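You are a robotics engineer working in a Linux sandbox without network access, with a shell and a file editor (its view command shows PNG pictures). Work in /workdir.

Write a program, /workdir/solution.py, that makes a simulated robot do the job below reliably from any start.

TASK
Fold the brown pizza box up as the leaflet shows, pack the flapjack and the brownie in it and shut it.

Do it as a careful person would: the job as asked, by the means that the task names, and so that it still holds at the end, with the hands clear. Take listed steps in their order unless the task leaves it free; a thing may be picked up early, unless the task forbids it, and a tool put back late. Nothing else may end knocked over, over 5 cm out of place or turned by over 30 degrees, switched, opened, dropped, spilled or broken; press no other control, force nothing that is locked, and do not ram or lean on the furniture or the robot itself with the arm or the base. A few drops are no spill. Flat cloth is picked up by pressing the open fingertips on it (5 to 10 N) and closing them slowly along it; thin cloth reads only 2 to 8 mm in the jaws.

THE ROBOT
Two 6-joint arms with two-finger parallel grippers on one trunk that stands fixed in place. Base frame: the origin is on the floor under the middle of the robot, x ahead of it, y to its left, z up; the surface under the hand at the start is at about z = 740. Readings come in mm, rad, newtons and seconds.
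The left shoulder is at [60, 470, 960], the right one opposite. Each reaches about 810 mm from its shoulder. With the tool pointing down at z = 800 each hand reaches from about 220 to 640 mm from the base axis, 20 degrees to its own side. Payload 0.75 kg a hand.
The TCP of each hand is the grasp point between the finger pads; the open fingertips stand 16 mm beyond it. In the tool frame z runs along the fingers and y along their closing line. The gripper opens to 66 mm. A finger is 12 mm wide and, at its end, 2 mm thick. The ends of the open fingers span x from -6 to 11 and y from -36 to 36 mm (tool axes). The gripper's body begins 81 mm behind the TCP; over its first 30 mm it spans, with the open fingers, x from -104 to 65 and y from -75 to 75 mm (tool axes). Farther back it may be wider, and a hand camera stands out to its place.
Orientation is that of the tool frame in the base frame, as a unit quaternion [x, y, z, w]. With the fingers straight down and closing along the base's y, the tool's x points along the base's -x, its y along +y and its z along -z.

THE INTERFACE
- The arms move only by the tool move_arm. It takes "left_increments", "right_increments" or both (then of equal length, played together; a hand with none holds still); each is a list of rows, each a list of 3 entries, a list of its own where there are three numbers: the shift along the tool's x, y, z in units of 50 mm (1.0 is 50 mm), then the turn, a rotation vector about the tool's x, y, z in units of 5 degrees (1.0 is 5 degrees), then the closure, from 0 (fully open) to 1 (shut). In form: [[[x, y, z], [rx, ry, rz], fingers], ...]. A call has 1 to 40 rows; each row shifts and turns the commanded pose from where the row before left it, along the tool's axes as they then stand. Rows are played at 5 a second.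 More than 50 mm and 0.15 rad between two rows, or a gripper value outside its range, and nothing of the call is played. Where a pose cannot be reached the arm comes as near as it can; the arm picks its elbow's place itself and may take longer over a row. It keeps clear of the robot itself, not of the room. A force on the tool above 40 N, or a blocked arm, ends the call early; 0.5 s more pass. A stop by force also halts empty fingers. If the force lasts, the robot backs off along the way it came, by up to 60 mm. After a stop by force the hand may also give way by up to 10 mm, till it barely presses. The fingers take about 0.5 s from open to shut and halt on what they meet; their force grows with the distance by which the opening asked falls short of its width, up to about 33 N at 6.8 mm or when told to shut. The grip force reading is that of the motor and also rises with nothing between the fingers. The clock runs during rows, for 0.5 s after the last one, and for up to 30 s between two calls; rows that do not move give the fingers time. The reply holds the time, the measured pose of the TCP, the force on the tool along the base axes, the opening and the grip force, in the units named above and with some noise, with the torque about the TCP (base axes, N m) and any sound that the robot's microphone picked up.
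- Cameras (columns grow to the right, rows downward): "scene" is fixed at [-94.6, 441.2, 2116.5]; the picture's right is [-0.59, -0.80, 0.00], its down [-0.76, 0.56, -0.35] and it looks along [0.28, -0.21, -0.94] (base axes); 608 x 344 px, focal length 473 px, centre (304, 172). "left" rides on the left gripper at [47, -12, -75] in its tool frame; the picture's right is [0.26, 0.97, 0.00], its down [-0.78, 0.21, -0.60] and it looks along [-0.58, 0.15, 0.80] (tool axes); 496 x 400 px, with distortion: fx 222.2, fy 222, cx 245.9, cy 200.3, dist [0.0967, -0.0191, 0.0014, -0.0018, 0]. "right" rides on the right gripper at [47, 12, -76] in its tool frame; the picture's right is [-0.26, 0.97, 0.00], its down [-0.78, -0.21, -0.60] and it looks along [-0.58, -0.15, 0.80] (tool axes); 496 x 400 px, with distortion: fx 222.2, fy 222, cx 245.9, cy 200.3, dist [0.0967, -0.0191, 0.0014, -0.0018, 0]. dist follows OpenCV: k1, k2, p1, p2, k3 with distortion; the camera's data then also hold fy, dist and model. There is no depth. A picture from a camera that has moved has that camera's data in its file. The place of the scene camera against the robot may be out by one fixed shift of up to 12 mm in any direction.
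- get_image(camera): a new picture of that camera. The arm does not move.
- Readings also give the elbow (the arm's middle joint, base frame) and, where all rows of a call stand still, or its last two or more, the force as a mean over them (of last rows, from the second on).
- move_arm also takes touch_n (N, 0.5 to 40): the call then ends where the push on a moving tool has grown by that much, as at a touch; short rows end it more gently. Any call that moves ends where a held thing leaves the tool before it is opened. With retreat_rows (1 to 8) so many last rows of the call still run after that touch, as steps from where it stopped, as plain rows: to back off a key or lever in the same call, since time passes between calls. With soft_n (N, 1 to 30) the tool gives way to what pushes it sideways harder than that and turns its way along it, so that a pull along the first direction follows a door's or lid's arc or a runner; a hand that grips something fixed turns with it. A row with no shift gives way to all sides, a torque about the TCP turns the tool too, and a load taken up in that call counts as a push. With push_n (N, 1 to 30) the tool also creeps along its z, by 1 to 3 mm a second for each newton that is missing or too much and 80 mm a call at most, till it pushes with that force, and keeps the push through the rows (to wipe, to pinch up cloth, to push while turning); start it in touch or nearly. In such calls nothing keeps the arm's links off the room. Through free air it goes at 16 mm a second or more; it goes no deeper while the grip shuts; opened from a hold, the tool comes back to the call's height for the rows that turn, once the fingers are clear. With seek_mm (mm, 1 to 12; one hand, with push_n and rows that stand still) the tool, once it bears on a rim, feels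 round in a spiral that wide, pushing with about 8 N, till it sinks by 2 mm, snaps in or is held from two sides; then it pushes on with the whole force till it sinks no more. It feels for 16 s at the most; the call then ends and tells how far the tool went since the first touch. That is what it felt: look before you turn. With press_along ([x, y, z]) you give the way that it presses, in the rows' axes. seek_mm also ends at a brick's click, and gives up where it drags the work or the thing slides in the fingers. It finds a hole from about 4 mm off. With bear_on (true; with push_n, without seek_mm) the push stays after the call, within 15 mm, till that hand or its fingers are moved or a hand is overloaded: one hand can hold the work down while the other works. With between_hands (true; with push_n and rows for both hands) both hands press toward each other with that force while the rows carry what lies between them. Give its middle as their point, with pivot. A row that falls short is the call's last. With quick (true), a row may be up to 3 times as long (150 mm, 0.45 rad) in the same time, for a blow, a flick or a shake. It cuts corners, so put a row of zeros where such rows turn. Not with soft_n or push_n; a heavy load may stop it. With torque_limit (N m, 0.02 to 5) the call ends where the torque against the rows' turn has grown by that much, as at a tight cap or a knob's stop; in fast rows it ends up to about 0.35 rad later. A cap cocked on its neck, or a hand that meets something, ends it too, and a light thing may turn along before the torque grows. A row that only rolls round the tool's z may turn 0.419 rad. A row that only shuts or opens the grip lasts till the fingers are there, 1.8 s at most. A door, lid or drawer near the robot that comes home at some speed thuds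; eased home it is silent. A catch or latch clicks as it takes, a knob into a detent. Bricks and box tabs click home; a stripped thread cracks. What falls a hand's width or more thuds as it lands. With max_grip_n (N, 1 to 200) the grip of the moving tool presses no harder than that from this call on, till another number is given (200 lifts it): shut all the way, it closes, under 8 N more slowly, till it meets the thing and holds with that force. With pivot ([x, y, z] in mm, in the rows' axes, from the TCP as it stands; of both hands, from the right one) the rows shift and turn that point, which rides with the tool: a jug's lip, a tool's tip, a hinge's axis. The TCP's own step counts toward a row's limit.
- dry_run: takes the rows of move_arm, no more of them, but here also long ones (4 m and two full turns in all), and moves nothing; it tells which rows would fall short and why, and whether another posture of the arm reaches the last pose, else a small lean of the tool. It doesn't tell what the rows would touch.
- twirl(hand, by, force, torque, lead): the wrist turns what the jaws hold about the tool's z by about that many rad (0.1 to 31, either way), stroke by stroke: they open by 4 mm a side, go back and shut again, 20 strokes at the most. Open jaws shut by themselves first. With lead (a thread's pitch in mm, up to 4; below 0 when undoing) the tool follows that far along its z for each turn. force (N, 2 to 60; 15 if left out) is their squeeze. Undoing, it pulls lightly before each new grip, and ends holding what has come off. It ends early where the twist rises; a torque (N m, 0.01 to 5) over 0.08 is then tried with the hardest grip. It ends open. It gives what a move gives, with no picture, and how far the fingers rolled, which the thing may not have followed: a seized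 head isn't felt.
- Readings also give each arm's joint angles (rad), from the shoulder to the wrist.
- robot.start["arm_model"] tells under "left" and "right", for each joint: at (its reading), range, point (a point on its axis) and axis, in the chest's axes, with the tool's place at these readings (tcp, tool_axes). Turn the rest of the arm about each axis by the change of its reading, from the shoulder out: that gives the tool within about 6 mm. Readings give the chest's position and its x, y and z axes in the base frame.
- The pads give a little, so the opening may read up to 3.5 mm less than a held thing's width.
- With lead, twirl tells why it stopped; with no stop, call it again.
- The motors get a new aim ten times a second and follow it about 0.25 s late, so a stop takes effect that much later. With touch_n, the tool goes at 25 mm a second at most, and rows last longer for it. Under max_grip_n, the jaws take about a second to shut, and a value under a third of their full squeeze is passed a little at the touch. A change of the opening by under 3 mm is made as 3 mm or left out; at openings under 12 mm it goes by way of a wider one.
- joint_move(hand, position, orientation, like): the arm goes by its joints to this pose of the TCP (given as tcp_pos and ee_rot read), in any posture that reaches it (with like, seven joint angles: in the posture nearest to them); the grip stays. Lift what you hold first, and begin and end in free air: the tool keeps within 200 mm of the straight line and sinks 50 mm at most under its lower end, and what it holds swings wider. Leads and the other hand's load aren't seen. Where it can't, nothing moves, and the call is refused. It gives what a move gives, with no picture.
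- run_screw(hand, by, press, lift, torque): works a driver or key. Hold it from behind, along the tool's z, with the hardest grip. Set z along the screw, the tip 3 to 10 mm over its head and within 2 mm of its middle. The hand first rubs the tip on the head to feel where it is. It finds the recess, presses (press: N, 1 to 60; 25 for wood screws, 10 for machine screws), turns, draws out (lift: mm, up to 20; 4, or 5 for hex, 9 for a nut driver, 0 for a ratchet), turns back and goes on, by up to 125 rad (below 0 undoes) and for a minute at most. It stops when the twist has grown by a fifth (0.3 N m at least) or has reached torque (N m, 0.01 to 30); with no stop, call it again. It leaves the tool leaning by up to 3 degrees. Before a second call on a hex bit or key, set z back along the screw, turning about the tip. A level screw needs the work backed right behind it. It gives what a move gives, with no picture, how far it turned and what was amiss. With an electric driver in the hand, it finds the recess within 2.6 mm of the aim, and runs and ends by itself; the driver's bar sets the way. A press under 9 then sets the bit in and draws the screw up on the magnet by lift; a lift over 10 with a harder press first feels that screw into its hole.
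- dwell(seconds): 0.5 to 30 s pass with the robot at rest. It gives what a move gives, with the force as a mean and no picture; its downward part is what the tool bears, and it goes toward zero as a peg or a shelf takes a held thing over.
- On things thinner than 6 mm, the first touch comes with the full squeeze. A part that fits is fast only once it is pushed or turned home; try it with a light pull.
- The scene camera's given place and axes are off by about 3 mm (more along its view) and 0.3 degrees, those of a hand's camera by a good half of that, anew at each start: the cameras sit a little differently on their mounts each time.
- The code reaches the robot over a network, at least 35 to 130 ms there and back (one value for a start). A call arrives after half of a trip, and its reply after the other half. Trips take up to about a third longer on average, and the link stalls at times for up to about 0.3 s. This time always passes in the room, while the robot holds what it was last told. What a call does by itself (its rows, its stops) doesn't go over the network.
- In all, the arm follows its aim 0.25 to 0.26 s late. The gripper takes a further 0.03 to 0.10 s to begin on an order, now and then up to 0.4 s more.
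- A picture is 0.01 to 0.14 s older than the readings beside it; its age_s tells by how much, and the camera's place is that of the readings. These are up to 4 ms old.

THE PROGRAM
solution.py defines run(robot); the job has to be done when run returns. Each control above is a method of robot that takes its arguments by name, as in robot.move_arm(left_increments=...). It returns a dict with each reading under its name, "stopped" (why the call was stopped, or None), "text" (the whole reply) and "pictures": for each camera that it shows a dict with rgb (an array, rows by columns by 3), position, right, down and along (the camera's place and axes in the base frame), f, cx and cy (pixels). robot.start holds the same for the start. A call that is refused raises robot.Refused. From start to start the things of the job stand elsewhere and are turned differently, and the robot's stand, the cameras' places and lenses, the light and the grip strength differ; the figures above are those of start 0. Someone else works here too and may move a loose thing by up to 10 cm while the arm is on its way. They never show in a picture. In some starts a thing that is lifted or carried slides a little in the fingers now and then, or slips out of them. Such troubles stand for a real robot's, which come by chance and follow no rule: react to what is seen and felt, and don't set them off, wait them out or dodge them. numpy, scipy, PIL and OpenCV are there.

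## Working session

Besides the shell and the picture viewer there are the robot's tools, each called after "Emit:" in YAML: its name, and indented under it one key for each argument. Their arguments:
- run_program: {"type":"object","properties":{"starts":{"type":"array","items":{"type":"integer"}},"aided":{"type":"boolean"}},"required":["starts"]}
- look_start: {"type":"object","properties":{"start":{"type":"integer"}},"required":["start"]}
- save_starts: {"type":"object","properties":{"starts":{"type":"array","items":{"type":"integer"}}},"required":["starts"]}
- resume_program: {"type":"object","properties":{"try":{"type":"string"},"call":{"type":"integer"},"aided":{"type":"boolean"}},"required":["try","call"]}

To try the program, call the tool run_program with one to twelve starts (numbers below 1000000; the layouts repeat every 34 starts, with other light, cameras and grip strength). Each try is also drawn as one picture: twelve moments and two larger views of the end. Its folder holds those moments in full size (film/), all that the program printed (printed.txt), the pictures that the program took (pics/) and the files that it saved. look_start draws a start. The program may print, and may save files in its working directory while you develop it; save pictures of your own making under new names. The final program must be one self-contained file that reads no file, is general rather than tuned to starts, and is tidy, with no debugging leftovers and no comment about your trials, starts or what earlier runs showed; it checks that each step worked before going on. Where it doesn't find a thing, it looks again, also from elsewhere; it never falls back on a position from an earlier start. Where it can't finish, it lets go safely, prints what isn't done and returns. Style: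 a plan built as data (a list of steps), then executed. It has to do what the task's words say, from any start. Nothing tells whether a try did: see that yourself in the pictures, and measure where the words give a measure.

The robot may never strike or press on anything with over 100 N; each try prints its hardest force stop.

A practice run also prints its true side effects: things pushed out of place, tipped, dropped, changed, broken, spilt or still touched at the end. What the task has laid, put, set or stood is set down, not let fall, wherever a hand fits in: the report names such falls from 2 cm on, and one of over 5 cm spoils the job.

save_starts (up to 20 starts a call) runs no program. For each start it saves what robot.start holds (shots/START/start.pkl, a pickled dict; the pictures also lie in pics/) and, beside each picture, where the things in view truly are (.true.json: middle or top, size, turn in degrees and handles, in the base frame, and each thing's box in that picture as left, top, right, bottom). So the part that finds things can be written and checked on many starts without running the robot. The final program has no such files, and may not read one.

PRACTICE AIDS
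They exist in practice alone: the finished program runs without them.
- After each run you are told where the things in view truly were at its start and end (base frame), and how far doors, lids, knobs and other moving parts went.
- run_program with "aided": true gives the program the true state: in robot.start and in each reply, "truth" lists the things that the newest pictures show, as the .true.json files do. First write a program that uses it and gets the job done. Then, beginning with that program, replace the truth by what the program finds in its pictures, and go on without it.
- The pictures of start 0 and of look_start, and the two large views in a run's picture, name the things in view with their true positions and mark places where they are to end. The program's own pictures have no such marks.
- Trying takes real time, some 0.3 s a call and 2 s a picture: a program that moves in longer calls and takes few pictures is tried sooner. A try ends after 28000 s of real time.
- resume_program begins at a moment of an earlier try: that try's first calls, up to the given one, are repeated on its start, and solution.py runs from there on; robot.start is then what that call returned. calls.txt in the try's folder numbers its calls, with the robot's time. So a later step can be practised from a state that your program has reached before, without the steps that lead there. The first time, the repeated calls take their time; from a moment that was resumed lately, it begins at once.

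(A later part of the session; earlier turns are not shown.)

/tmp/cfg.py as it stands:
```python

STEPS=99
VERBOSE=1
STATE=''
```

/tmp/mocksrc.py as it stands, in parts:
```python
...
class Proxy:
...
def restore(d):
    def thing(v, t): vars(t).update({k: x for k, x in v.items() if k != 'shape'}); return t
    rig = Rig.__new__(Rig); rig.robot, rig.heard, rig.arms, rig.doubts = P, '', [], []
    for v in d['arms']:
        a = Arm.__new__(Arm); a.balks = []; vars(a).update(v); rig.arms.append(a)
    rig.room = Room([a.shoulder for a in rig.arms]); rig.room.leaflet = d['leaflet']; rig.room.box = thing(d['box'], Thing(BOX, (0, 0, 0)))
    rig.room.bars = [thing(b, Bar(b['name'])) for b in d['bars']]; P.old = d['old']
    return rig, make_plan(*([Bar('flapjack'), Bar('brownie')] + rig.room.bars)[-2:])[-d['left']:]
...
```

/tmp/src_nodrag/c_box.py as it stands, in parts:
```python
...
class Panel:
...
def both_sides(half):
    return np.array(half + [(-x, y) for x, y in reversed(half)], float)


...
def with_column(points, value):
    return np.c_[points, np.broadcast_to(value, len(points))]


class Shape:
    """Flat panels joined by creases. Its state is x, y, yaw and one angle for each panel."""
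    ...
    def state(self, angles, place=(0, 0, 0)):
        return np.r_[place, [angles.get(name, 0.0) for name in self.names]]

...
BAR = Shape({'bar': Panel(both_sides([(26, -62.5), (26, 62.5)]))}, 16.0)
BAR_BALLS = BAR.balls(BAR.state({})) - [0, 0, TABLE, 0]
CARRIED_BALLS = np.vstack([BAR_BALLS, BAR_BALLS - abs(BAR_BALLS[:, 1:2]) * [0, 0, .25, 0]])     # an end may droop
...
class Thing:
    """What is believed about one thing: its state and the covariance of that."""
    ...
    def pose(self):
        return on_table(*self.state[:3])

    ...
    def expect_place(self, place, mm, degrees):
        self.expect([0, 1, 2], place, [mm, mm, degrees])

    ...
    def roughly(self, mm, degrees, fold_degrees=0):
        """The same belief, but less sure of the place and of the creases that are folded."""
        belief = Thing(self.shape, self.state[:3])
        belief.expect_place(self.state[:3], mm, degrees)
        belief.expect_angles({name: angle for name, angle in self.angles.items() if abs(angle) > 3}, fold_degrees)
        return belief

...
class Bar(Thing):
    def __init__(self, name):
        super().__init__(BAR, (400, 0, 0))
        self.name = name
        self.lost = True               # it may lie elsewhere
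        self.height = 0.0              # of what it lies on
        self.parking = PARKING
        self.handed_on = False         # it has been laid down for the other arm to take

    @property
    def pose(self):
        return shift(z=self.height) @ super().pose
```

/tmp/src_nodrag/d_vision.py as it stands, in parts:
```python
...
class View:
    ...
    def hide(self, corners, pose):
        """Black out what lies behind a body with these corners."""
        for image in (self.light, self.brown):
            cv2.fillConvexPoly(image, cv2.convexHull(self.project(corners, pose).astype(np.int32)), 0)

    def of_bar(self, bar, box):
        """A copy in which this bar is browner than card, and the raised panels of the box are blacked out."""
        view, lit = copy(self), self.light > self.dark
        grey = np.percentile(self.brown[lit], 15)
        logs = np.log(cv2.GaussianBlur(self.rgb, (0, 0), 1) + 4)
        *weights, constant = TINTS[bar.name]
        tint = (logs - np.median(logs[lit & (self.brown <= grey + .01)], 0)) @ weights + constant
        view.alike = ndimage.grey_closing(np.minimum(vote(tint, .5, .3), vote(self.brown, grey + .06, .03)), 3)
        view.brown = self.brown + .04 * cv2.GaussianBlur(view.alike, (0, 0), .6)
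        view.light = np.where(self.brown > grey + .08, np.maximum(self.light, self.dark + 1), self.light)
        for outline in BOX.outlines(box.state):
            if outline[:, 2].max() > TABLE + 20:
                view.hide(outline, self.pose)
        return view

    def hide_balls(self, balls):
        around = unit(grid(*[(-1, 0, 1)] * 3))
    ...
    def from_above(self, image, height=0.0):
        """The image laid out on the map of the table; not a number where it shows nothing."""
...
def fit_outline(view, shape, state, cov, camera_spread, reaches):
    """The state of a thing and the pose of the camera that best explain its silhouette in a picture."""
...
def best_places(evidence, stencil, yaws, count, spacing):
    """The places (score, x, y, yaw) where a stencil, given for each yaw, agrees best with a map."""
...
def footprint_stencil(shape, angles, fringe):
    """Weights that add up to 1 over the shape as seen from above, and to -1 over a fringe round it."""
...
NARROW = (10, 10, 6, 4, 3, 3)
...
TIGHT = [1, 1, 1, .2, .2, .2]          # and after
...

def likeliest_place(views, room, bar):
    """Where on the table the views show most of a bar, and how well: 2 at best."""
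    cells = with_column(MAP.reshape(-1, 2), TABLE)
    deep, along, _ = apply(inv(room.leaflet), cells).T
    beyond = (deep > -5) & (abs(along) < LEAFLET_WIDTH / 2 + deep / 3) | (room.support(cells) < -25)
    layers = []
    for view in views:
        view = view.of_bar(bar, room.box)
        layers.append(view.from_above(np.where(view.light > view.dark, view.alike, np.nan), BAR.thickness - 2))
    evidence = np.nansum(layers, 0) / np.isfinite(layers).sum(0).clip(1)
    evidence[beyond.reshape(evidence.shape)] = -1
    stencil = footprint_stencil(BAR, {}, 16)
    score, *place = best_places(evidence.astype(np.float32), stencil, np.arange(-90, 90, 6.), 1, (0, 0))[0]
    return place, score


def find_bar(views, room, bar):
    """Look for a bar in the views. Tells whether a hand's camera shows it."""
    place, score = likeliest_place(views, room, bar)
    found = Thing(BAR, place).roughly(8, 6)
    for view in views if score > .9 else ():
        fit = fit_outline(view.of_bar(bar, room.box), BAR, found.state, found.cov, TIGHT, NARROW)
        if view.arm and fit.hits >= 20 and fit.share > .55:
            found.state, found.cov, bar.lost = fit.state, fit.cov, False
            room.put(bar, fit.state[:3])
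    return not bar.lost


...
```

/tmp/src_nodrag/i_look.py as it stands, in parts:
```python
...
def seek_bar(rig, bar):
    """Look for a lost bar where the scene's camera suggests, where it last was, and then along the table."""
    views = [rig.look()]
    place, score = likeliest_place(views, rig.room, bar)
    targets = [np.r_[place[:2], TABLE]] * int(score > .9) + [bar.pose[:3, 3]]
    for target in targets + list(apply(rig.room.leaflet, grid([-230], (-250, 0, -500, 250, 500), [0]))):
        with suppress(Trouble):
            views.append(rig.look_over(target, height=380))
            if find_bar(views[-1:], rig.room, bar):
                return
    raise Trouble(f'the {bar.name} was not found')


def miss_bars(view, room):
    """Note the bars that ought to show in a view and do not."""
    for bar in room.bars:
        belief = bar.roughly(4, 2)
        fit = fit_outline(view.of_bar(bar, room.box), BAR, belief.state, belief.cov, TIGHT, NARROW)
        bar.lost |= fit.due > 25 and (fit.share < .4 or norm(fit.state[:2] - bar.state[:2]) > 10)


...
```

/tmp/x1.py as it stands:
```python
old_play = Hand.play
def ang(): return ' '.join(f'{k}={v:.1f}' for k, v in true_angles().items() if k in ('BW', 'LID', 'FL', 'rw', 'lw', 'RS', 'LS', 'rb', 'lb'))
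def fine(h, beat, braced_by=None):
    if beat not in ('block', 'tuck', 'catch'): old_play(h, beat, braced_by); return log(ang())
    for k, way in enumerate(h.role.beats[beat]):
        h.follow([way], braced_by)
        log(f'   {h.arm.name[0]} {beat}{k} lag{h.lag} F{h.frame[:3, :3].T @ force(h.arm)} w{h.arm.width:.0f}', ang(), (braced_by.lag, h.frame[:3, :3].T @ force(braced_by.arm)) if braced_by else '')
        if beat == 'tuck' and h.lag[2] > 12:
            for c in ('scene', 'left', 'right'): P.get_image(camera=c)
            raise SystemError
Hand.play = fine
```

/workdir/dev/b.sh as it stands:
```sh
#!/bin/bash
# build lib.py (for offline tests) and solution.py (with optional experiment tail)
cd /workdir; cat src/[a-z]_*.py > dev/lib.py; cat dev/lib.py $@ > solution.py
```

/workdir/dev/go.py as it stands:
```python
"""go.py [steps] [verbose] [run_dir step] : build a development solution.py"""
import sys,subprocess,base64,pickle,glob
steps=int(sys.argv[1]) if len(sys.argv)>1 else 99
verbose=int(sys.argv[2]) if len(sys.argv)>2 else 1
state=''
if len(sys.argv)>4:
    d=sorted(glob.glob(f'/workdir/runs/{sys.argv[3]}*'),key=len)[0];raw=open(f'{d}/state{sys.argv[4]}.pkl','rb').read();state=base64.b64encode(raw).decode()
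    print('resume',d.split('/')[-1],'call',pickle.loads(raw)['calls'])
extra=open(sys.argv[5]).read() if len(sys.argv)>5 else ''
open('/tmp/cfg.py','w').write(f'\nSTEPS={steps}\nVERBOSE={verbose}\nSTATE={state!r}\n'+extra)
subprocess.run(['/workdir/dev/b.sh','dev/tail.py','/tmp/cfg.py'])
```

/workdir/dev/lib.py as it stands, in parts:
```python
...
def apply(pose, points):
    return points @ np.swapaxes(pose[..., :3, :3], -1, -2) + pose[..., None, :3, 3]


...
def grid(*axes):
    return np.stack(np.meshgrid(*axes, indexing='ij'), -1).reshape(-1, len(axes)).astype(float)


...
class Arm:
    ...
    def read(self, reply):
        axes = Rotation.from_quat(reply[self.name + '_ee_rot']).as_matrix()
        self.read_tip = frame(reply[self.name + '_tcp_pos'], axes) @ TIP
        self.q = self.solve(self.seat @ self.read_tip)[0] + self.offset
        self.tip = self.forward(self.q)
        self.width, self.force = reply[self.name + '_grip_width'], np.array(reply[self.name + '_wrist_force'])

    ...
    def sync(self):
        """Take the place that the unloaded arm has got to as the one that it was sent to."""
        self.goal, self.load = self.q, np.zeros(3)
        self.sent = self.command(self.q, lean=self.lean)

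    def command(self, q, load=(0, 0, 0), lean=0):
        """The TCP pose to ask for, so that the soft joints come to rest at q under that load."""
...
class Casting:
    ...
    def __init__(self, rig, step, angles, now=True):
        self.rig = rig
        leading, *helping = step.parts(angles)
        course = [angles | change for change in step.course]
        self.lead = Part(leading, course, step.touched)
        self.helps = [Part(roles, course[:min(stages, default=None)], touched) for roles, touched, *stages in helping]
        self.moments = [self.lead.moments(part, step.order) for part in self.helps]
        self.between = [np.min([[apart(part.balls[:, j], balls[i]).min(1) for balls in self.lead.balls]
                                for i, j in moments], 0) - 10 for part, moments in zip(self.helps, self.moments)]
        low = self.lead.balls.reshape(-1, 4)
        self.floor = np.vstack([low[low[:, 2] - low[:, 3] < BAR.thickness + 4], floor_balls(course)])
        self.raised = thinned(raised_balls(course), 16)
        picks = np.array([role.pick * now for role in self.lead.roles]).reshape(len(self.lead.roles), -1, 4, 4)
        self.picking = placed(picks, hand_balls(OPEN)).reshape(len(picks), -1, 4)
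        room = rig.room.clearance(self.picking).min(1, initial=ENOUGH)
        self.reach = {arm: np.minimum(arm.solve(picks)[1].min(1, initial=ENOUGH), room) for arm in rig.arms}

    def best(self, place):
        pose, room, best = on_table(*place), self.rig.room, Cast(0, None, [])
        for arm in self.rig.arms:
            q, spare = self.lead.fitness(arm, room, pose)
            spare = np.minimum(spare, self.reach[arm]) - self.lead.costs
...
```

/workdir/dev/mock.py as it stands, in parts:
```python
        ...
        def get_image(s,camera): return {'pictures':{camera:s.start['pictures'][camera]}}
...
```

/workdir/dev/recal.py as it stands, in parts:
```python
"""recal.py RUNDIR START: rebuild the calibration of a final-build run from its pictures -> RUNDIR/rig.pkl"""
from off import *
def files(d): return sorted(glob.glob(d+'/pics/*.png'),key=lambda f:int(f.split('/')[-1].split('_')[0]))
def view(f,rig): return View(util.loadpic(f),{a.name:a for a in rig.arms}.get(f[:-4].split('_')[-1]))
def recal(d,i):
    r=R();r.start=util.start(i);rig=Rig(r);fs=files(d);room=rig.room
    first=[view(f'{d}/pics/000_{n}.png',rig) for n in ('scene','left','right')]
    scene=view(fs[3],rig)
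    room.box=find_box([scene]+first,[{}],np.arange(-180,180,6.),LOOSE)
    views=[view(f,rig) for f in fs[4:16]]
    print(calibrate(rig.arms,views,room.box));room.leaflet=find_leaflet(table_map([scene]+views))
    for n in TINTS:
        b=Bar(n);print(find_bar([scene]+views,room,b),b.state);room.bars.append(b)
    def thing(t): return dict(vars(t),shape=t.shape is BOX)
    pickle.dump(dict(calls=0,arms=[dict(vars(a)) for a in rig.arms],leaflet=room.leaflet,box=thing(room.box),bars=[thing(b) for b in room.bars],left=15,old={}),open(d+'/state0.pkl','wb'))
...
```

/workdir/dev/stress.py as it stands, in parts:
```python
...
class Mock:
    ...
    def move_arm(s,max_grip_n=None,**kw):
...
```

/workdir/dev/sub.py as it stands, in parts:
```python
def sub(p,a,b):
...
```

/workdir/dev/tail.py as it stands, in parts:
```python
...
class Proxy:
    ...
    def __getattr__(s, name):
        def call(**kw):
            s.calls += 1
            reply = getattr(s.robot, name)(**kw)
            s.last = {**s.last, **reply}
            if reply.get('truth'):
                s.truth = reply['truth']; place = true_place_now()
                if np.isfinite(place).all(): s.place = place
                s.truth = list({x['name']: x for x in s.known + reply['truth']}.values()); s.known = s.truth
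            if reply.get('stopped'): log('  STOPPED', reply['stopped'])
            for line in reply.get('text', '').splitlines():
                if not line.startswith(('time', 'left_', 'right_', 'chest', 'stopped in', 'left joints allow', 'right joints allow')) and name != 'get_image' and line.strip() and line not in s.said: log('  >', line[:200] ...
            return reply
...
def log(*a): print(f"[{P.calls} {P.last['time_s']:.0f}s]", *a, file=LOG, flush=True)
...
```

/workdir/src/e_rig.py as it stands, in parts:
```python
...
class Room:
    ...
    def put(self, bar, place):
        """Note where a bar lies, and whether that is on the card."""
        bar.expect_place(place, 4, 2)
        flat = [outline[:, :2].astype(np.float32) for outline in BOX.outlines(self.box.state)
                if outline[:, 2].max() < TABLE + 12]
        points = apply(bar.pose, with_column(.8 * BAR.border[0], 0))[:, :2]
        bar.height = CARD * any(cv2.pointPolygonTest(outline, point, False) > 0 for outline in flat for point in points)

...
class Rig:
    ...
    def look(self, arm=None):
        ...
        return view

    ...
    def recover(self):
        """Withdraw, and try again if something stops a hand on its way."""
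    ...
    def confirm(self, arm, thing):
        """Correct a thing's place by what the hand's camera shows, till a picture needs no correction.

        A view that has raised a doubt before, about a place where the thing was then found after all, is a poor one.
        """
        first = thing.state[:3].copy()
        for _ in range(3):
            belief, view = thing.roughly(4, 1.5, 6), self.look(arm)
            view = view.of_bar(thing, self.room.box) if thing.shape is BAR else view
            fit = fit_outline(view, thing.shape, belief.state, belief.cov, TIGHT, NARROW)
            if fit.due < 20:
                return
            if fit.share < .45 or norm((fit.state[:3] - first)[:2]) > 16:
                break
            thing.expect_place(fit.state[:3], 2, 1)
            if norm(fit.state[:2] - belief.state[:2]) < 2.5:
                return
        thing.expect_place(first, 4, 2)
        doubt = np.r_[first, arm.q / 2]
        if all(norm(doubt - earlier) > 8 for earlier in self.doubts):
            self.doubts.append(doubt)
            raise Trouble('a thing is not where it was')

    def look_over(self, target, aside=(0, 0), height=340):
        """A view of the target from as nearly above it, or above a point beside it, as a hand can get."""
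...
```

```bash
cd /workdir && for d in 069_start38 070_start41 077_start50 077_start52 077_start55 077_start56 077_start59 077_start60 077_start61 078_start81 081_start27; do echo "== $d"; grep -E "bar w|took|laid|TROUBLE in (take|lay)_bar|seek_bar" runs/$d/log.txt | sed 's/: the held thing left the tool; the commanded pose is now the measured one//; s/stopped in //' | cut -c1-130; done; echo; cat runs/07[0-9]_*/log.txt runs/08[01]_*/log.txt | grep "took" | sed 's/.*took //' | awk '{print $1,$2}' | sort | uniq -c | sort -k2 | awk '{printf "%s%s ",$2,$3}' | cut -c1-1500
```

```text
== 069_start38
[41 141s]   took w50.3 f4.2 fz=783
[46 148s]   laid fx=408 fy=-38 fz=748 fyaw=-151
[55 166s]   took w50.3 f3.4 fx=406 fy=-41 fz=783
[61 183s]   laid fx=256 fy=742 fz=748
[71 205s]   took w46.2 f3.2 bx=583 by=58 bz=776 btilt=2
[73 220s]   TROUBLE in lay_bar: row 26 (left hand) bx=620 bz=748 byaw=177 btilt=0
[83 243s]   seek_bar [622.  56.  -3.] 
[431 1225s]   took w50.7 f2.7 fz=782
[436 1242s]   laid fx=319 fy=66 fz=751 fyaw=93
== 070_start41
[39 124s]   took w50.6 f4.0 fx=504 fy=-26 fz=776
[45 147s]   laid fx=233 fy=739 fz=748 fyaw=-121
[56 175s]   took w46.9 f2.8 bx=653 by=122 bz=761 btilt=12
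[57 178s]   TROUBLE in lay_bar: row 4 (left hand) bx=649 bz=748 btilt=0
[67 203s]   seek_bar [646. 121.  77.] 
[75 223s]   took w46.4 f2.8 bx=644 bz=775 byaw=-103
[82 247s]   laid bx=291 by=802 bz=748 byaw=-119
[425 1171s]   took w50.6 f4.1 fz=782
[431 1188s]   laid rb=86 x=409 y=94 fx=399 fy=128 fz=751 fyaw=103
[446 1223s]   took w47.1 f2.3 bz=784 byaw=-121
[451 1238s]   laid bx=420 by=67 bz=751 byaw=104
== 077_start50
[41 157s]   took w50.2 f4.2 fy=-166 fz=782 ftilt=2
[46 166s]   laid fx=293 fy=-104 fz=748 fyaw=-151 ftilt=0
[56 188s]   took w45.9 f3.2 bz=783 btilt=5
[58 191s]   TROUBLE in lay_bar: row 3 (right hand) x=398 y=297 yaw=-7 bx=385 by=19 bz=748 byaw=-154 btilt=0
[81 236s]   seek_bar [383.  18.  26.] 
[88 253s]   took w46.2 f3.5 bz=783
[93 267s]   laid bx=620 by=652 bz=748 byaw=-150
[416 1229s]   took w50.8 f2.7 fz=774 ftilt=25
[421 1241s]   laid x=533 y=219 yaw=-5 fx=444 fy=35 fz=748 fyaw=-102 ftilt=0
[451 1314s]   took w50.2 f4.4 fx=446 fz=784
[456 1324s]   laid fx=290 fy=202 fz=748 fyaw=-30
[475 1370s]   took w50.2 f4.0 fz=783
[480 1381s]   laid fx=471 fy=98 fz=751 fyaw=-102
[495 1418s]   took w46.2 f3.0 bx=622 bz=781
[501 1438s]   laid bx=460 by=33 bz=751 byaw=-102
== 077_start52
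[41 127s]   took w50.8 f2.9 fy=-181 fz=778 ftilt=3
[46 135s]   laid fx=293 fy=-9 fz=748 ftilt=0
[56 156s]   took w50.5 f5.8 fx=295 fy=-6 fz=781
[61 168s]   laid fx=471 fy=618 fz=748
[71 185s]   took w44.6 f5.8 bx=452 by=-31 bz=786
[76 193s]   laid bx=299 by=-39 bz=748 byaw=121
[86 212s]   took w46.5 f3.4 by=-36 bz=780
[91 224s]   laid bx=292 by=704 bz=748
[405 1097s]   took w50.8 f3.1 fy=616 fz=783
[411 1114s]   laid fx=414 fy=5 fz=751 fyaw=-103
[434 1169s]   seek_bar [253. 778. -61.] 
[441 1183s]   took w46.9 f3.3 by=776 bz=764 btilt=15
[442 1184s]   TROUBLE in lay_bar: row 5 (left hand) bx=283 by=773 bz=748 byaw=112 btilt=0
[458 1217s]   seek_bar [280. 777. -68.] 
[465 1231s]   took w44.6 f5.7 bz=784
[471 1251s]   laid y=-33 bx=401 by=-66 bz=751 byaw=-104
== 077_start55
[41 130s]   took w50.2 f3.8 fx=532 fy=-26 fz=776
[47 146s]   laid fx=271 fy=737 fz=748 fyaw=-151
[416 1179s]   TROUBLE in take_bar: row 5 (left hand) fyaw=-153
[432 1216s]   seek_bar [262. 741.  28.] 
[439 1233s]   took w50.2 f4.4 fz=783
[444 1248s]   laid fx=368 fy=123 fz=751 fyaw=103
[459 1288s]   seek_bar [618. 220.  13.] 
[466 1302s]   took w46.2 f3.3 bx=624 by=214 bz=784
[471 1314s]   laid bx=387 by=58 bz=751 byaw=-76
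== 077_start56
[42 140s]   TROUBLE in take_bar: row 5 (right hand) 
[52 158s]   seek_bar [ 407. -271.   59.] 
[59 175s]   took w44.0 f5.5 bx=406 by=-271 bz=783
[64 183s]   laid bx=318 by=-462 bz=748
[401 1082s]   took w46.2 f2.9 bz=783
[407 1099s]   laid bx=389 by=-1 bz=751 byaw=-99
[430 1152s]   seek_bar [ 224. -337.   59.] 
[438 1167s]   seek_bar [ 237. -295.   76.] 
[446 1183s]   seek_bar [ 241. -249.   87.] 
[453 1197s]   took w50.0 f4.7 fz=783
[458 1207s]   laid y=-37 fx=374 fy=-66 fz=751 fyaw=80
== 077_start59
[42 161s]   seek_bar [ 534. -102.   75.] 
[49 179s]   took w49.9 f5.5 fz=785
[54 187s]   laid fx=406 fy=-11 fz=748 fyaw=60
[65 213s]   took w49.9 f5.2 fx=403 fy=-14 fz=781 ftilt=2
[72 237s]   laid fx=194 fy=737 fz=748 ftilt=0
[82 260s]   took w46.4 f3.8 bx=594 by=105 bz=775
[88 277s]   laid bx=253 by=801 bz=748 byaw=-121
[431 1235s]   took w50.3 f4.6 fy=734 fz=781
[436 1250s]   laid rb=86 fx=371 fy=119 fz=751 fyaw=-79
[450 1286s]   TROUBLE in take_bar: row 5 (left hand) bx=251 by=799
[467 1326s]   seek_bar [255. 799.  58.] 
[474 1345s]   took w47.2 f2.8 bx=249 bz=783
[480 1364s]   laid fy=121 bx=388 by=60 bz=751 byaw=101
== 077_start60
[40 128s]   took w50.5 f2.8 fz=781 ftilt=4
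[45 136s]   laid fx=618 fy=-284 fz=748 ftilt=0
[55 154s]   took w47.2 f3.1 bz=783
[60 163s]   laid bx=289 by=-133 bz=748 byaw=30
[71 185s]   took w47.7 f2.3 by=-136 bz=766 btilt=17
[72 186s]   TROUBLE in lay_bar: row 5 (right hand) bx=304 by=-191 bz=748 btilt=0
[83 206s]   seek_bar [ 302. -186.   29.] 
[391 1054s]   took w50.9 f2.3 fx=615 fy=-287 fz=778
[397 1076s]   laid lb=84 fx=430 fy=25 fz=751 fyaw=83
[411 1117s]   took w47.7 f2.6 bx=302 bz=782
[416 1127s]   laid y=-11 fy=23 bx=413 by=-42 bz=751 byaw=82
== 077_start61
[47 152s]   seek_bar [520. -76. -79.] 
[54 165s]   took w50.9 f2.5 fx=526 fz=780 ftilt=18
[59 173s]   laid fx=415 fy=22 fz=748 fyaw=89 ftilt=0
[69 190s]   took w50.9 f2.8 fx=413 fy=24 fz=777 ftilt=9
[75 208s]   laid fx=192 fy=804 fz=748 ftilt=0
[85 230s]   took w45.2 f4.4 by=159 bz=784
[92 255s]   laid bx=197 by=923 bz=748 byaw=-60
[439 1217s]   took w50.9 f3.2 fz=783
[446 1244s]   laid fx=395 fy=129 fz=751 fyaw=104
[461 1288s]   TROUBLE in take_bar: row 5 (left hand) by=930 byaw=-66
[493 1372s]   TROUBLE in seek_bar: the brownie was not found 
[521 1441s]   TROUBLE in seek_bar: the brownie was not found 
[549 1510s]   TROUBLE in seek_bar: the brownie was not found 
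== 078_start81
[43 150s]   seek_bar [550. -56.  36.] 
[51 176s]   seek_bar [526. -90.  63.] 
[58 190s]   took w50.4 f4.9 fz=793
[63 198s]   laid fx=418 fy=-12 fz=748 fyaw=59
[75 223s]   took w50.6 f2.8 fx=416 fy=-10 fz=789
[82 250s]   laid fx=291 fy=775 fz=748
[93 288s]   seek_bar [582. 108.  22.] 
[100 303s]   took w46.2 f3.4 bx=584 by=114 bz=782
[106 320s]   laid bx=203 by=892 bz=748 byaw=89
[415 1247s]   took w50.8 f2.7 fy=779 fz=790
[421 1266s]   laid rb=85 fx=403 fy=128 fz=751 fyaw=-76
[436 1307s]   TROUBLE in take_bar: row 6 (left hand) bx=205 by=899 byaw=84
[453 1360s]   seek_bar [204. 901.  84.] 
[461 1383s]   took w45.1 f4.8 by=902 bz=792
[462 1387s]   TROUBLE in lay_bar: row 19 (left hand) bx=232 by=845 bz=748 byaw=79
[478 1433s]   seek_bar [231. 847.  79.] 
[486 1456s]   took w45.3 f4.0 by=848 bz=790 byaw=77
[493 1483s]   laid bx=420 by=68 bz=751 byaw=105
== 081_start27
[40 135s]     bar w50.4 f4.1
[41 136s]     bar w50.4 f4.2
[41 136s]   took w50.4 f4.2 fx=469 fy=-4 fz=785
[43 139s]     bar w50.4 f4.0
[46 144s]   laid fx=438 fy=28 fz=748 fyaw=90
[55 166s]     bar w50.5 f4.1
[56 167s]     bar w50.5 f3.2
[56 167s]   took w50.5 f3.2 fy=24 fz=793
[60 189s]     bar w50.5 f3.8
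[63 194s]   laid fx=230 fy=801 fz=748
[74 217s]     bar w46.9 f2.9
[75 219s]     bar w46.7 f3.7
[75 219s]   took w46.7 f3.7 by=159 bz=790
[78 238s]   TROUBLE in lay_bar: row 5 (left hand) bx=163 by=903 bz=748 byaw=-67
[89 268s]   seek_bar [167. 902. -67.] 
[444 1270s]     bar w50.2 f4.5
[445 1272s]     bar w50.2 f4.7
[445 1272s]   took w50.2 f4.7 fy=799 fz=791
[448 1286s]     bar w50.2 f4.8
[451 1292s]   laid fx=401 fy=129 fz=751 fyaw=-76
[465 1329s]     bar w46.5 f3.2
[466 1331s]     bar w46.5 f3.7
[466 1331s]   took w46.5 f3.7 bz=791
[469 1346s]     bar w46.5 f3.3
[472 1352s]   laid bx=413 by=68 bz=751 byaw=104

w40.2f0.1 w44.0f5.5 w44.2f5.5 w44.4f5.3 w44.6f5.7 w44.6f5.8 w44.8f5.0 w44.9f5.3 w45.1f4.8 w45.2f3.8 w45.2f4.4 w45.2f4.5 w45.2f4.7 w45.3f4.0 w45.4f3.9 w45.5f4.0 w45.6f4.2 w45.6f4.4 w45.6f4.5 w45.6f5.1 w45.9f3.2 w46.0f4.3 w46.1f2.9 w46.1f3.9 w46.2f2.9 w46.2f3.0 w46.2f3.3 w46.2f3.4 w46.2f3.5 w46.2f3.7 w46.2f3.8 w46.2f4.0 w46.3f3.4 w46.4f2.5 w46.4f2.8 w46.4f2.9 w46.4f3.0 w46.4f3.1 w46.4f3.2 w46.4f3.5 w46.4f3.8 w46.4f3.9 w46.4f4.1 w46.5f2.8 w46.5f3.4 w46.5f3.5 w46.5f3.7 w46.6f3.5 w46.7f3.5 w46.7f3.7 w46.8f2.7 w46.8f3.3 w46.8f3.4 w46.8f3.6 w46.9f2.8 w46.9f3.1 w46.9f3.3 w47.1f2.3 w47.1f2.5 w47.2f2.8 w47.2f3.0 w47.2f3.1 w47.2f3.2 w47.3f2.9 w47.3f3.2 w47.4f3.0 w47.4f3.5 w47.6f2.4 w47.6f2.7 w47.7f2.3 w47.7f2.6 w48.2f2.0 w49.7f6.1 w49.9f4.5 w49.9f5.2 w49.9f5.5 w50.0f4.2 w50.0f4.7 w50.1f4.3 w50.2f3.5 w50.2f3.8 w50.2f4.0 w50.2f4.2 w50.2f4.4 w50.2f4.5 w50.2f4.6 w50.2f4.7 w50.2f4.9 w50.3f3.6 w50.3f4.2 w50.3f4.4 w50.3f4.6 w50.3f4.8 w50.4f3.1 w50.4f3.2 w50.4f3.9 w50.4f4.1 w50.4f4.2 w50.4f4.3 w50.4f4.4 w50.4f4.6 w50.4f4.7 w50.4f4.9 w50.5f2.8 w50.5f3.1 w50.5f3.2 w50.5f3.5 w50.5f4.6 w50.5f5.8 w50.6f2.8 w50.6f3.8 w50.6f3.9 w50.6f4.0 w50.6f4.1 w50.7f2.9 w50.7f3.3 w50.8f2.5 w50.8f2.6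 w50.8f2.7 w50.8f2.8 w50.8f2.9 w50.8f3.0 w50.8f3.1 w50.8f3.6 w50.8f3.7 w50.9f2.3 w50.9f2.5 w50.9f2.7 w50.9f2.8 w50.9f3.2 w51.0f2.8 w51.1f2.6 w51.1f2.7 w51.1f2.9 w51.2f2.7 
```

```bash
cd /workdir && cat > solution.py <<'E'
import numpy as np
from scipy.spatial.transform import Rotation
def run(robot):
    s = robot.start
    def show(r, tag):
        t = [(t['centre'], t['tilt']) for t in robot.get_image(camera='left')['truth'] if t['name'] == 'brownie']
        print(tag, r['time_s'], r['left_tcp_pos'], r['left_grip_width'], r['left_grasp_force'], t, r['stopped'])
    if s['stopped']:
        return
    show(s, 'start')
    up = Rotation.from_quat(s['left_ee_rot']).as_matrix().T @ [0, 0, 1]
    for k in range(8):
        r = robot.move_arm(left_increments=[[(up * 4 / 50).tolist(), [0, 0, 0], 1.0]] * 5)
        show(r, 'up')
        if r['stopped']: return
E
```

```text
(no output)
```

Emit:
resume_program:
  try: "084_start130"
  call: 40
  aided: true

```text
start 130: the program ran to its end; ended at 140 s after 9 calls; force stops 0; side effects: bake brownie was dropped, not set down; brownie was let fall 10 cm into its place; picture: runs/089_start130/film.png
truly, at the start (base frame, mm): brown pizza box middle [430.0, 242.0, 741.0], turned 18.0 degrees; flapjack middle [257.0, -177.0, 748.0], turned -92.0 degrees; brown pizza box inside top [429.0, 244.0, 743.0], turned 18.0 degrees; brownie middle [427.0, -96.0, 748.0], turned -170.0 degrees; brown pizza box left side middle [320.0, 206.0, 741.0], turned to 0.0 degrees (shut 90.0, open 0.0); brown pizza box left front ear middle [358.0, 94.0, 741.0], turned to -0.0 degrees (shut 90.0, open 0.0); brown pizza box front wall middle [468.0, 128.0, 741.0], turned to -0.0 degrees (shut 90.0, open 0.0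); brown pizza box wall top middle [478.0, 98.0, 741.0], turned to -0.0 degrees (shut 90.0, open 0.0); brown pizza box left back ear middle [283.0, 317.0, 741.0], turned to 0.0 degrees (shut 90.0, open 0.0); brown pizza box back wall middle [391.0, 356.0, 741.0], turned to -0.0 degrees (shut 90.0, open 0.0); brown pizza box inner wall middle [488.0, 68.0, 741.0], turned to -0.0 degrees (shut 90.0, open 0.0); brown pizza box right side middle [539.0, 279.0, 741.0], turned to -0.0 degrees (shut 90.0, open 0.0); brown pizza box right front ear middle [576.0, 167.0, 741.0], turned to -0.0 degrees (shut 90.0, open 0.0); brown pizza box right back ear middle [501.0, 390.0, 741.0], turned to 0.0 degrees (shut 90.0, open 0.0); brown pizza box left lid wing middle [255.0, 436.0, 741.0], turned to 0.0 degrees (shut 90.0, open 0.0); brown pizza box lid middle [355.0, 466.0, 741.0], turned to 0.0 degrees (shut 90.0, open 0.0)
truly, at the end (base frame, mm): brown pizza box middle [430.0, 242.0, 741.0], turned 18.0 degrees; flapjack middle [257.0, -177.0, 748.0], turned -92.0 degrees; brown pizza box inside top [429.0, 244.0, 743.0], turned 18.0 degrees; brownie middle [438.0, -99.0, 748.0], turned -159.0 degrees; brown pizza box inner wall middle [488.0, 68.0, 741.0], turned to -0.0 degrees (shut 90.0, open 0.0); brown pizza box wall top middle [478.0, 98.0, 741.0], turned to -0.0 degrees (shut 90.0, open 0.0); brown pizza box left front ear middle [358.0, 94.0, 741.0], turned to -0.0 degrees (shut 90.0, open 0.0); brown pizza box front wall middle [468.0, 128.0, 741.0], turned to -0.0 degrees (shut 90.0, open 0.0); brown pizza box right front ear middle [576.0, 167.0, 741.0], turned to -0.0 degrees (shut 90.0, open 0.0); brown pizza box left side middle [320.0, 206.0, 741.0], turned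 to 0.0 degrees (shut 90.0, open 0.0); brown pizza box right side middle [539.0, 279.0, 741.0], turned to -0.0 degrees (shut 90.0, open 0.0)
truly, parts that move: brown pizza box left side turns from 90 (shut) to 0 (open) degrees: 0 at the start, 0 to 0 on the way, 0 at the end; brown pizza box left front ear turns from 90 (shut) to 0 (open) degrees: -0 at the start, -0 to -0 on the way, -0 at the end; brown pizza box front wall turns from 90 (shut) to 0 (open) degrees: -0 at the start, -0 to -0 on the way, -0 at the end; brown pizza box wall top turns from 90 (shut) to 0 (open) degrees: -0 at the start, -0 to -0 on the way, -0 at the end; brown pizza box left back ear turns from 90 (shut) to 0 (open) degrees: 0 at the start, 0 to 0 on the way, 0 at the end; brown pizza box back wall turns from 90 (shut) to 0 (open) degrees: -0 at the start, -0 to -0 on the way, -0 at the end; brown pizza box inner wall turns from 90 (shut) to 0 (open) degrees: -0 at the start, -0 to -0 on the way, -0 at the end; brown pizza box right side turns from 90 (shut) to 0 (open) degrees: -0 at the start, -0 to -0 on the way, -0 at the end
start 132.8 [431.2, -92.5, 801.7] 45.4 4.9 [([424.0, -91.0, 784.0], 1)] None
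up 134.5 [431.1, -92.2, 821.5] 45.4 4.6 [([424.0, -91.0, 803.0], 1)] None
up 136.1 [429.4, -90.2, 837.0] 45.4 4.8 [([423.0, -89.0, 820.0], 1)] None
up 137.8 [429.1, -89.4, 855.7] 45.4 4.8 [([422.0, -89.0, 838.0], 1)] None
up 139.9 [429.2, -90.3, 878.7] 38.6 0.0 [([438.0, -99.0, 748.0], 0)] stopped in row 5 (left hand): the held thing left the tool; the commanded pose is now the measured one
```

Emit:
resume_program:
  try: "077_start50"
  call: 58

```text
start 50: the program ran to its end; ended at 191 s after 0 calls; force stops 0; side effects: none; picture: runs/090_start50/film.png
truly, at the start (base frame, mm): brown pizza box middle [420.0, 144.0, 741.0], turned -3.0 degrees; flapjack middle [329.0, -164.0, 748.0], turned -96.0 degrees; brown pizza box inside top [420.0, 145.0, 743.0], turned -3.0 degrees; brownie middle [504.0, -155.0, 748.0], turned -126.0 degrees; brown pizza box inner wall middle [410.0, -40.0, 741.0], turned to -0.0 degrees (shut 90.0, open 0.0); brown pizza box left side middle [305.0, 150.0, 741.0], turned to 0.0 degrees (shut 90.0, open 0.0); brown pizza box left back ear middle [311.0, 267.0, 741.0], turned to 0.0 degrees (shut 90.0, open 0.0); brown pizza box back wall middle [426.0, 264.0, 741.0], turned to -0.0 degrees (shut 90.0, open 0.0); brown pizza box wall top middle [412.0, -8.0, 741.0], turned to -0.0 degrees (shut 90.0, open 0.0); brown pizza box left front ear middle [299.0, 32.0, 741.0], turned to -0.0 degrees (shut 90.0, open 0.0); brown pizza box front wall middle [413.0, 23.0, 741.0], turned to -0.0 degrees (shut 90.0, open 0.0); brown pizza box right side middle [535.0, 137.0, 741.0], turned to -0.0 degrees (shut 90.0, open 0.0); brown pizza box right back ear middle [541.0, 255.0, 741.0], turned to 0.0 degrees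 (shut 90.0, open 0.0); brown pizza box lid middle [432.0, 378.0, 741.0], turned to 0.0 degrees (shut 90.0, open 0.0); brown pizza box left lid wing middle [328.0, 387.0, 741.0], turned to 0.0 degrees (shut 90.0, open 0.0); brown pizza box right front ear middle [528.0, 20.0, 741.0], turned to -0.0 degrees (shut 90.0, open 0.0)
truly, at the end (base frame, mm): brown pizza box middle [398.0, 297.0, 741.0], turned -7.0 degrees; flapjack middle [293.0, -104.0, 748.0], turned -151.0 degrees; brown pizza box inside top [398.0, 298.0, 743.0], turned -7.0 degrees; brownie middle [385.0, 19.0, 748.0], turned -154.0 degrees; brown pizza box inner wall middle [376.0, 114.0, 742.0], turned to -0.0 degrees (shut 90.0, open 0.0); brown pizza box wall top middle [380.0, 146.0, 742.0], turned to 0.0 degrees (shut 90.0, open 0.0); brown pizza box front wall middle [383.0, 177.0, 742.0], turned to 0.0 degrees (shut 90.0, open 0.0); brown pizza box right front ear middle [498.0, 166.0, 742.0], turned to 0.0 degrees (shut 90.0, open 0.0); brown pizza box left front ear middle [270.0, 194.0, 742.0], turned to 0.0 degrees (shut 90.0, open 0.0); brown pizza box right side middle [512.0, 282.0, 742.0], turned to 0.0 degrees (shut 90.0, open 0.0); brown pizza box left side middle [284.0, 311.0, 742.0], turned to 0.0 degrees (shut 90.0, open 0.0); brown pizza box back wall middle [413.0, 416.0, 741.0], turned to -0.0 degrees (shut 90.0, open 0.0); brown pizza box right back ear middle [527.0, 399.0, 742.0], turned to 0.0 degrees (shut 90.0, open 0.0); brown pizza box left back ear middle [298.0, 427.0, 742.0], turned to 0.0 degrees (shut 90.0, open 0.0)
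truly, parts that move: brown pizza box inner wall turns from 90 (shut) to 0 (open) degrees: -0 at the start, -0 to -0 on the way, -0 at the end; brown pizza box left side turns from 90 (shut) to 0 (open) degrees: 0 at the start, 0 to 0 on the way, 0 at the end; brown pizza box left back ear turns from 90 (shut) to 0 (open) degrees: 0 at the start, 0 to 0 on the way, 0 at the end; brown pizza box back wall turns from 90 (shut) to 0 (open) degrees: -0 at the start, -0 to -0 on the way, -0 at the end; brown pizza box wall top turns from 90 (shut) to 0 (open) degrees: -0 at the start, -0 to -0 on the way, 0 at the end; brown pizza box left front ear turns from 90 (shut) to 0 (open) degrees: -0 at the start, -0 to -0 on the way, 0 at the end; brown pizza box front wall turns from 90 (shut) to 0 (open) degrees: -0 at the start, -0 to -0 on the way, 0 at the end; brown pizza box right side turns from 90 (shut) to 0 (open) degrees: -0 at the start, -0 to -0 on the way, 0 at the end
```

```bash
cd /workdir
cat > /tmp/e.py <<'E'
from sub import sub
sub('c_box.py', """BAR_BALLS = BAR.balls""", """BAR_ON_EDGE = Shape({'bar': Panel(both_sides([(8, -62.5), (8, 62.5)]))}, 52.0)
BAR_BALLS = BAR.balls""")
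sub('c_box.py', """        self.handed_on = False         # it has been laid down for the other arm to take
""", """        self.handed_on = False         # it has been laid down for the other arm to take
        self.fallen = False            # it has slipped out of a hand and has not been laid down since

    @property
    def shapes(self):
        \"\"\"The ways in which it may have come to rest.\"\"\"
        return [BAR, BAR_ON_EDGE] if self.fallen else [BAR]
""")
sub('d_vision.py', '''def likeliest_place(views, room, bar):
    """Where on the table the views show most of a bar, and how well: 2 at best."""
''', '''def likeliest_places(views, room, bar):
    """For each of a bar's shapes, the place on the table where the views show most of it, if they show enough."""
''')
sub('d_vision.py', '''    layers = []
    for view in views:
        view = view.of_bar(bar, room.box)
        layers.append(view.from_above(np.where(view.light > view.dark, view.alike, np.nan), BAR.thickness - 2))
    evidence = np.nansum(layers, 0) / np.isfinite(layers).sum(0).clip(1)
    evidence[beyond.reshape(evidence.shape)] = -1
    stencil = footprint_stencil(BAR, {}, 16)
    score, *place = best_places(evidence.astype(np.float32), stencil, np.arange(-90, 90, 6.), 1, (0, 0))[0]
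    return place, score


def find_bar(views, room, bar):
    """Look for a bar in the views. Tells whether a hand's camera shows it."""
    place, score = likeliest_place(views, room, bar)
    found = Thing(BAR, place).roughly(8, 6)
    for view in views if score > .9 else ():
        fit = fit_outline(view.of_bar(bar, room.box), BAR, found.state, found.cov, TIGHT, NARROW)
        if view.arm and fit.hits >= 20 and fit.share > .55:
            found.state, found.cov, bar.lost = fit.state, fit.cov, False
            room.put(bar, fit.state[:3])
    return not bar.lost
''', '''    for shape in bar.shapes:
        layers = [view.from_above(view.alike, shape.thickness / 2 + 6) for view in views]
        evidence = np.nansum(layers, 0) / np.isfinite(layers).sum(0).clip(1)
        evidence[beyond.reshape(evidence.shape)] = -1
        stencil = footprint_stencil(shape, {}, 16)
        score, *place = best_places(evidence.astype(np.float32), stencil, np.arange(-90, 90, 6.), 1, (0, 0))[0]
        if score > .9:
            yield place


def find_bar(views, room, bar):
    """Look for a bar in the views. Tells whether a hand's camera shows it."""
    views, most = [view.of_bar(bar, room.box) for view in views], 0
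    for place, shape in itertools.product(likeliest_places(views, room, bar), bar.shapes):
        found, hits = Thing(shape, place).roughly(8, 6), 0
        for view in views:
            fit = fit_outline(view, shape, found.state, found.cov, TIGHT, NARROW)
            if view.arm and fit.hits >= 20 and fit.share > .55:
                found.state, found.cov, hits = fit.state, fit.cov, hits + fit.hits * fit.share
        if hits > most:
            bar.shape, bar.lost, most = shape, False, hits
            room.put(bar, found.state[:3])
    return not bar.lost
''')
sub('d_vision.py', '''                view.hide(outline, self.pose)
        return view
''', '''                view.hide(outline, self.pose)
        view.alike[view.light <= view.dark] = np.nan
        return view
''')
sub('e_rig.py', "with_column(.8 * BAR.border[0], 0)", "with_column(.8 * bar.shape.border[0], 0)")
sub('e_rig.py', "if thing.shape is BAR else view", "if isinstance(thing, Bar) else view")
sub('i_look.py', '''    views = [rig.look()]
    place, score = likeliest_place(views, rig.room, bar)
    targets = [np.r_[place[:2], TABLE]] * int(score > .9) + [bar.pose[:3, 3]]
    for target in targets + list(apply(rig.room.leaflet, grid([-230], (-250, 0, -500, 250, 500), [0]))):
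        with suppress(Trouble):
            views.append(rig.look_over(target, height=380))
            if find_bar(views[-1:], rig.room, bar):
                return
''', '''    room = rig.room
    targets = [np.r_[x, y, TABLE] for x, y, _ in likeliest_places([rig.look().of_bar(bar, room.box)], room, bar)]
    for target in [*targets, bar.pose[:3, 3], *apply(room.leaflet, grid([-230], (-250, 0, -500, 250, 500), [0]))]:
        with suppress(Trouble):
            if find_bar([rig.look_over(target, height=380)], room, bar):
                return
''')
sub('i_look.py', "fit_outline(view.of_bar(bar, room.box), BAR, belief", "fit_outline(view.of_bar(bar, room.box), bar.shape, belief")
E
./py /tmp/e.py; grep -n "\bBAR\b" src/*.py | grep -v "^src/c_box" | cut -c1-170
cat > /tmp/x.py <<'E'

def run(robot):
    global P
    d = pickle.loads(base64.b64decode(STATE)); P = Proxy(robot, 41); rig, plan = restore(d)
    for b in rig.room.bars: b.fallen = False
    for a in rig.arms:
        a.read(robot.start); a.sync(); a.sent = a.command(a.q)
    bar = rig.room.bars[WHICH]; bar.shape = BAR_ON_EDGE; bar.expect_place(AT, 3, 2); bar.lost = False
    rig.arms[0].gap = 0
    rig.recover()
    target = bar.pose[:3, 3]
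    for across, along, h in [(0,0,380),(90,0,380),(-90,0,380),(170,60,380),(-170,-60,380),(250,0,340),(-250,0,340),(300,100,340),(-300,100,340),(0,250,340),(0,-250,340),(200,0,200),(-200,0,200)]:
        with suppress(Trouble):
            v = rig.look_over(target, bar.pose[:2, :2] @ [across, along], h)
            log('view', across, along, inv(bar.pose) @ v.pose[:, 3])
    rig.look()
E
(echo "WHICH=1;AT=(482,-164,12)"; cat /tmp/x.py) > /tmp/x1.py; python3 dev/go.py 99 1 084_start130 0 /tmp/x1.py
```

```text
src/f_roles.py:86:        self.floor = np.vstack([low[low[:, 2] - low[:, 3] < BAR.thickness + 4], floor_balls(course)])
src/f_roles.py:135:    return balls[balls[:, 2] < BAR.thickness + 8]
src/h_plan.py:26:    points = apply(inv(box_poses) @ bar_poses, with_column(BAR.border[0], 0))
src/k_bars.py:18:TOP_CONTACTS = [shift(x, y, BAR.thickness) @ turn('z', heading)
src/k_bars.py:283:        u, v, _ = apply(inv(room.box.pose) @ bar.pose, with_column(BAR.border[0], 0)).T
resume 084_start130 call 0
```

Emit:
resume_program:
  try: "084_start130"
  call: 41

```text
start 130: the program ran to its end; ended at 230 s after 43 calls; force stops 0; side effects: bake brownie was dropped, not set down; brownie was let fall 10 cm into its place; picture: runs/091_start130/film.png
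truly, at the start (base frame, mm): brown pizza box middle [430.0, 242.0, 741.0], turned 18.0 degrees; flapjack middle [257.0, -177.0, 748.0], turned -92.0 degrees; brown pizza box inside top [429.0, 244.0, 743.0], turned 18.0 degrees; brownie middle [427.0, -96.0, 748.0], turned -170.0 degrees; brown pizza box left side middle [320.0, 206.0, 741.0], turned to 0.0 degrees (shut 90.0, open 0.0); brown pizza box left front ear middle [358.0, 94.0, 741.0], turned to -0.0 degrees (shut 90.0, open 0.0); brown pizza box front wall middle [468.0, 128.0, 741.0], turned to -0.0 degrees (shut 90.0, open 0.0); brown pizza box wall top middle [478.0, 98.0, 741.0], turned to -0.0 degrees (shut 90.0, open 0.0); brown pizza box left back ear middle [283.0, 317.0, 741.0], turned to 0.0 degrees (shut 90.0, open 0.0); brown pizza box back wall middle [391.0, 356.0, 741.0], turned to -0.0 degrees (shut 90.0, open 0.0); brown pizza box inner wall middle [488.0, 68.0, 741.0], turned to -0.0 degrees (shut 90.0, open 0.0); brown pizza box right side middle [539.0, 279.0, 741.0], turned to -0.0 degrees (shut 90.0, open 0.0); brown pizza box right front ear middle [576.0, 167.0, 741.0], turned to -0.0 degrees (shut 90.0, open 0.0); brown pizza box right back ear middle [501.0, 390.0, 741.0], turned to 0.0 degrees (shut 90.0, open 0.0); brown pizza box left lid wing middle [255.0, 436.0, 741.0], turned to 0.0 degrees (shut 90.0, open 0.0); brown pizza box lid middle [355.0, 466.0, 741.0], turned to 0.0 degrees (shut 90.0, open 0.0)
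truly, at the end (base frame, mm): brown pizza box middle [430.0, 242.0, 741.0], turned 18.0 degrees; flapjack middle [257.0, -177.0, 748.0], turned -92.0 degrees; brown pizza box inside top [429.0, 244.0, 743.0], turned 18.0 degrees; brownie middle [481.0, -161.0, 766.0], turned 153.0 degrees; brown pizza box lid middle [355.0, 466.0, 741.0], turned to 0.0 degrees (shut 90.0, open 0.0); brown pizza box back wall middle [391.0, 356.0, 741.0], turned to -0.0 degrees (shut 90.0, open 0.0); brown pizza box left lid wing middle [255.0, 436.0, 741.0], turned to 0.0 degrees (shut 90.0, open 0.0)
truly, parts that move: brown pizza box left side turns from 90 (shut) to 0 (open) degrees: 0 at the start, 0 to 0 on the way, 0 at the end; brown pizza box left front ear turns from 90 (shut) to 0 (open) degrees: -0 at the start, -0 to -0 on the way, -0 at the end; brown pizza box front wall turns from 90 (shut) to 0 (open) degrees: -0 at the start, -0 to -0 on the way, -0 at the end; brown pizza box wall top turns from 90 (shut) to 0 (open) degrees: -0 at the start, -0 to -0 on the way, -0 at the end; brown pizza box left back ear turns from 90 (shut) to 0 (open) degrees: 0 at the start, 0 to 0 on the way, 0 at the end; brown pizza box back wall turns from 90 (shut) to 0 (open) degrees: -0 at the start, -0 to -0 on the way, -0 at the end; brown pizza box inner wall turns from 90 (shut) to 0 (open) degrees: -0 at the start, -0 to -0 on the way, -0 at the end; brown pizza box right side turns from 90 (shut) to 0 (open) degrees: -0 at the start, -0 to -0 on the way, -0 at the end
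```

```bash
cd /workdir && (echo "WHICH=0;AT=(411,532,14)"; cat /tmp/x.py) > /tmp/x1.py; python3 dev/go.py 99 1 084_start136 0 /tmp/x1.py
```

```text
resume 084_start136 call 0
```

Emit:
resume_program:
  try: "084_start136"
  call: 41

```text
start 136: the program ran to its end; ended at 273 s after 44 calls; force stops 0; side effects: flapjack was let fall 4 cm into its place; picture: runs/092_start136/film.png
truly, at the start (base frame, mm): brown pizza box middle [312.0, 179.0, 741.0], turned 24.0 degrees; flapjack middle [475.0, -83.0, 748.0], turned 42.0 degrees; brown pizza box inside top [311.0, 180.0, 743.0], turned 24.0 degrees; brownie middle [370.0, -205.0, 748.0], turned -156.0 degrees; brown pizza box right side middle [417.0, 226.0, 741.0], turned to -0.0 degrees (shut 90.0, open 0.0); brown pizza box right back ear middle [368.0, 333.0, 741.0], turned to 0.0 degrees (shut 90.0, open 0.0); brown pizza box back wall middle [262.0, 289.0, 741.0], turned to -0.0 degrees (shut 90.0, open 0.0); brown pizza box left front ear middle [255.0, 24.0, 741.0], turned to -0.0 degrees (shut 90.0, open 0.0); brown pizza box right front ear middle [465.0, 118.0, 741.0], turned to -0.0 degrees (shut 90.0, open 0.0); brown pizza box inner wall middle [387.0, 11.0, 741.0], turned to -0.0 degrees (shut 90.0, open 0.0); brown pizza box front wall middle [361.0, 69.0, 741.0], turned to -0.0 degrees (shut 90.0, open 0.0); brown pizza box wall top middle [374.0, 40.0, 741.0], turned to -0.0 degrees (shut 90.0, open 0.0); brown pizza box left side middle [206.0, 132.0, 741.0], turned to 0.0 degrees (shut 90.0, open 0.0); brown pizza box right lid wing middle [309.0, 439.0, 741.0], turned to 0.0 degrees (shut 90.0, open 0.0); brown pizza box lid middle [215.0, 394.0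, 741.0], turned to 0.0 degrees (shut 90.0, open 0.0); leaflet middle [667.0, 308.0, 873.0], turned -90.0 degrees
truly, at the end (base frame, mm): brown pizza box middle [312.0, 179.0, 741.0], turned 24.0 degrees; flapjack middle [390.0, 586.0, 748.0], turned 29.0 degrees; brown pizza box inside top [311.0, 180.0, 743.0], turned 24.0 degrees; brownie middle [370.0, -205.0, 748.0], turned -156.0 degrees; brown pizza box right lid wing middle [309.0, 439.0, 741.0], turned to 0.0 degrees (shut 90.0, open 0.0); brown pizza box right back ear middle [368.0, 333.0, 741.0], turned to 0.0 degrees (shut 90.0, open 0.0)
truly, parts that move: brown pizza box right side turns from 90 (shut) to 0 (open) degrees: -0 at the start, -0 to -0 on the way, -0 at the end; brown pizza box right back ear turns from 90 (shut) to 0 (open) degrees: 0 at the start, 0 to 0 on the way, 0 at the end; brown pizza box back wall turns from 90 (shut) to 0 (open) degrees: -0 at the start, -0 to -0 on the way, -0 at the end; brown pizza box left front ear turns from 90 (shut) to 0 (open) degrees: -0 at the start, -0 to -0 on the way, -0 at the end; brown pizza box right front ear turns from 90 (shut) to 0 (open) degrees: -0 at the start, -0 to -0 on the way, -0 at the end; brown pizza box inner wall turns from 90 (shut) to 0 (open) degrees: -0 at the start, -0 to -0 on the way, -0 at the end; brown pizza box front wall turns from 90 (shut) to 0 (open) degrees: -0 at the start, -0 to -0 on the way, -0 at the end; brown pizza box wall top turns from 90 (shut) to 0 (open) degrees: -0 at the start, -0 to -0 on the way, -0 at the end
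```

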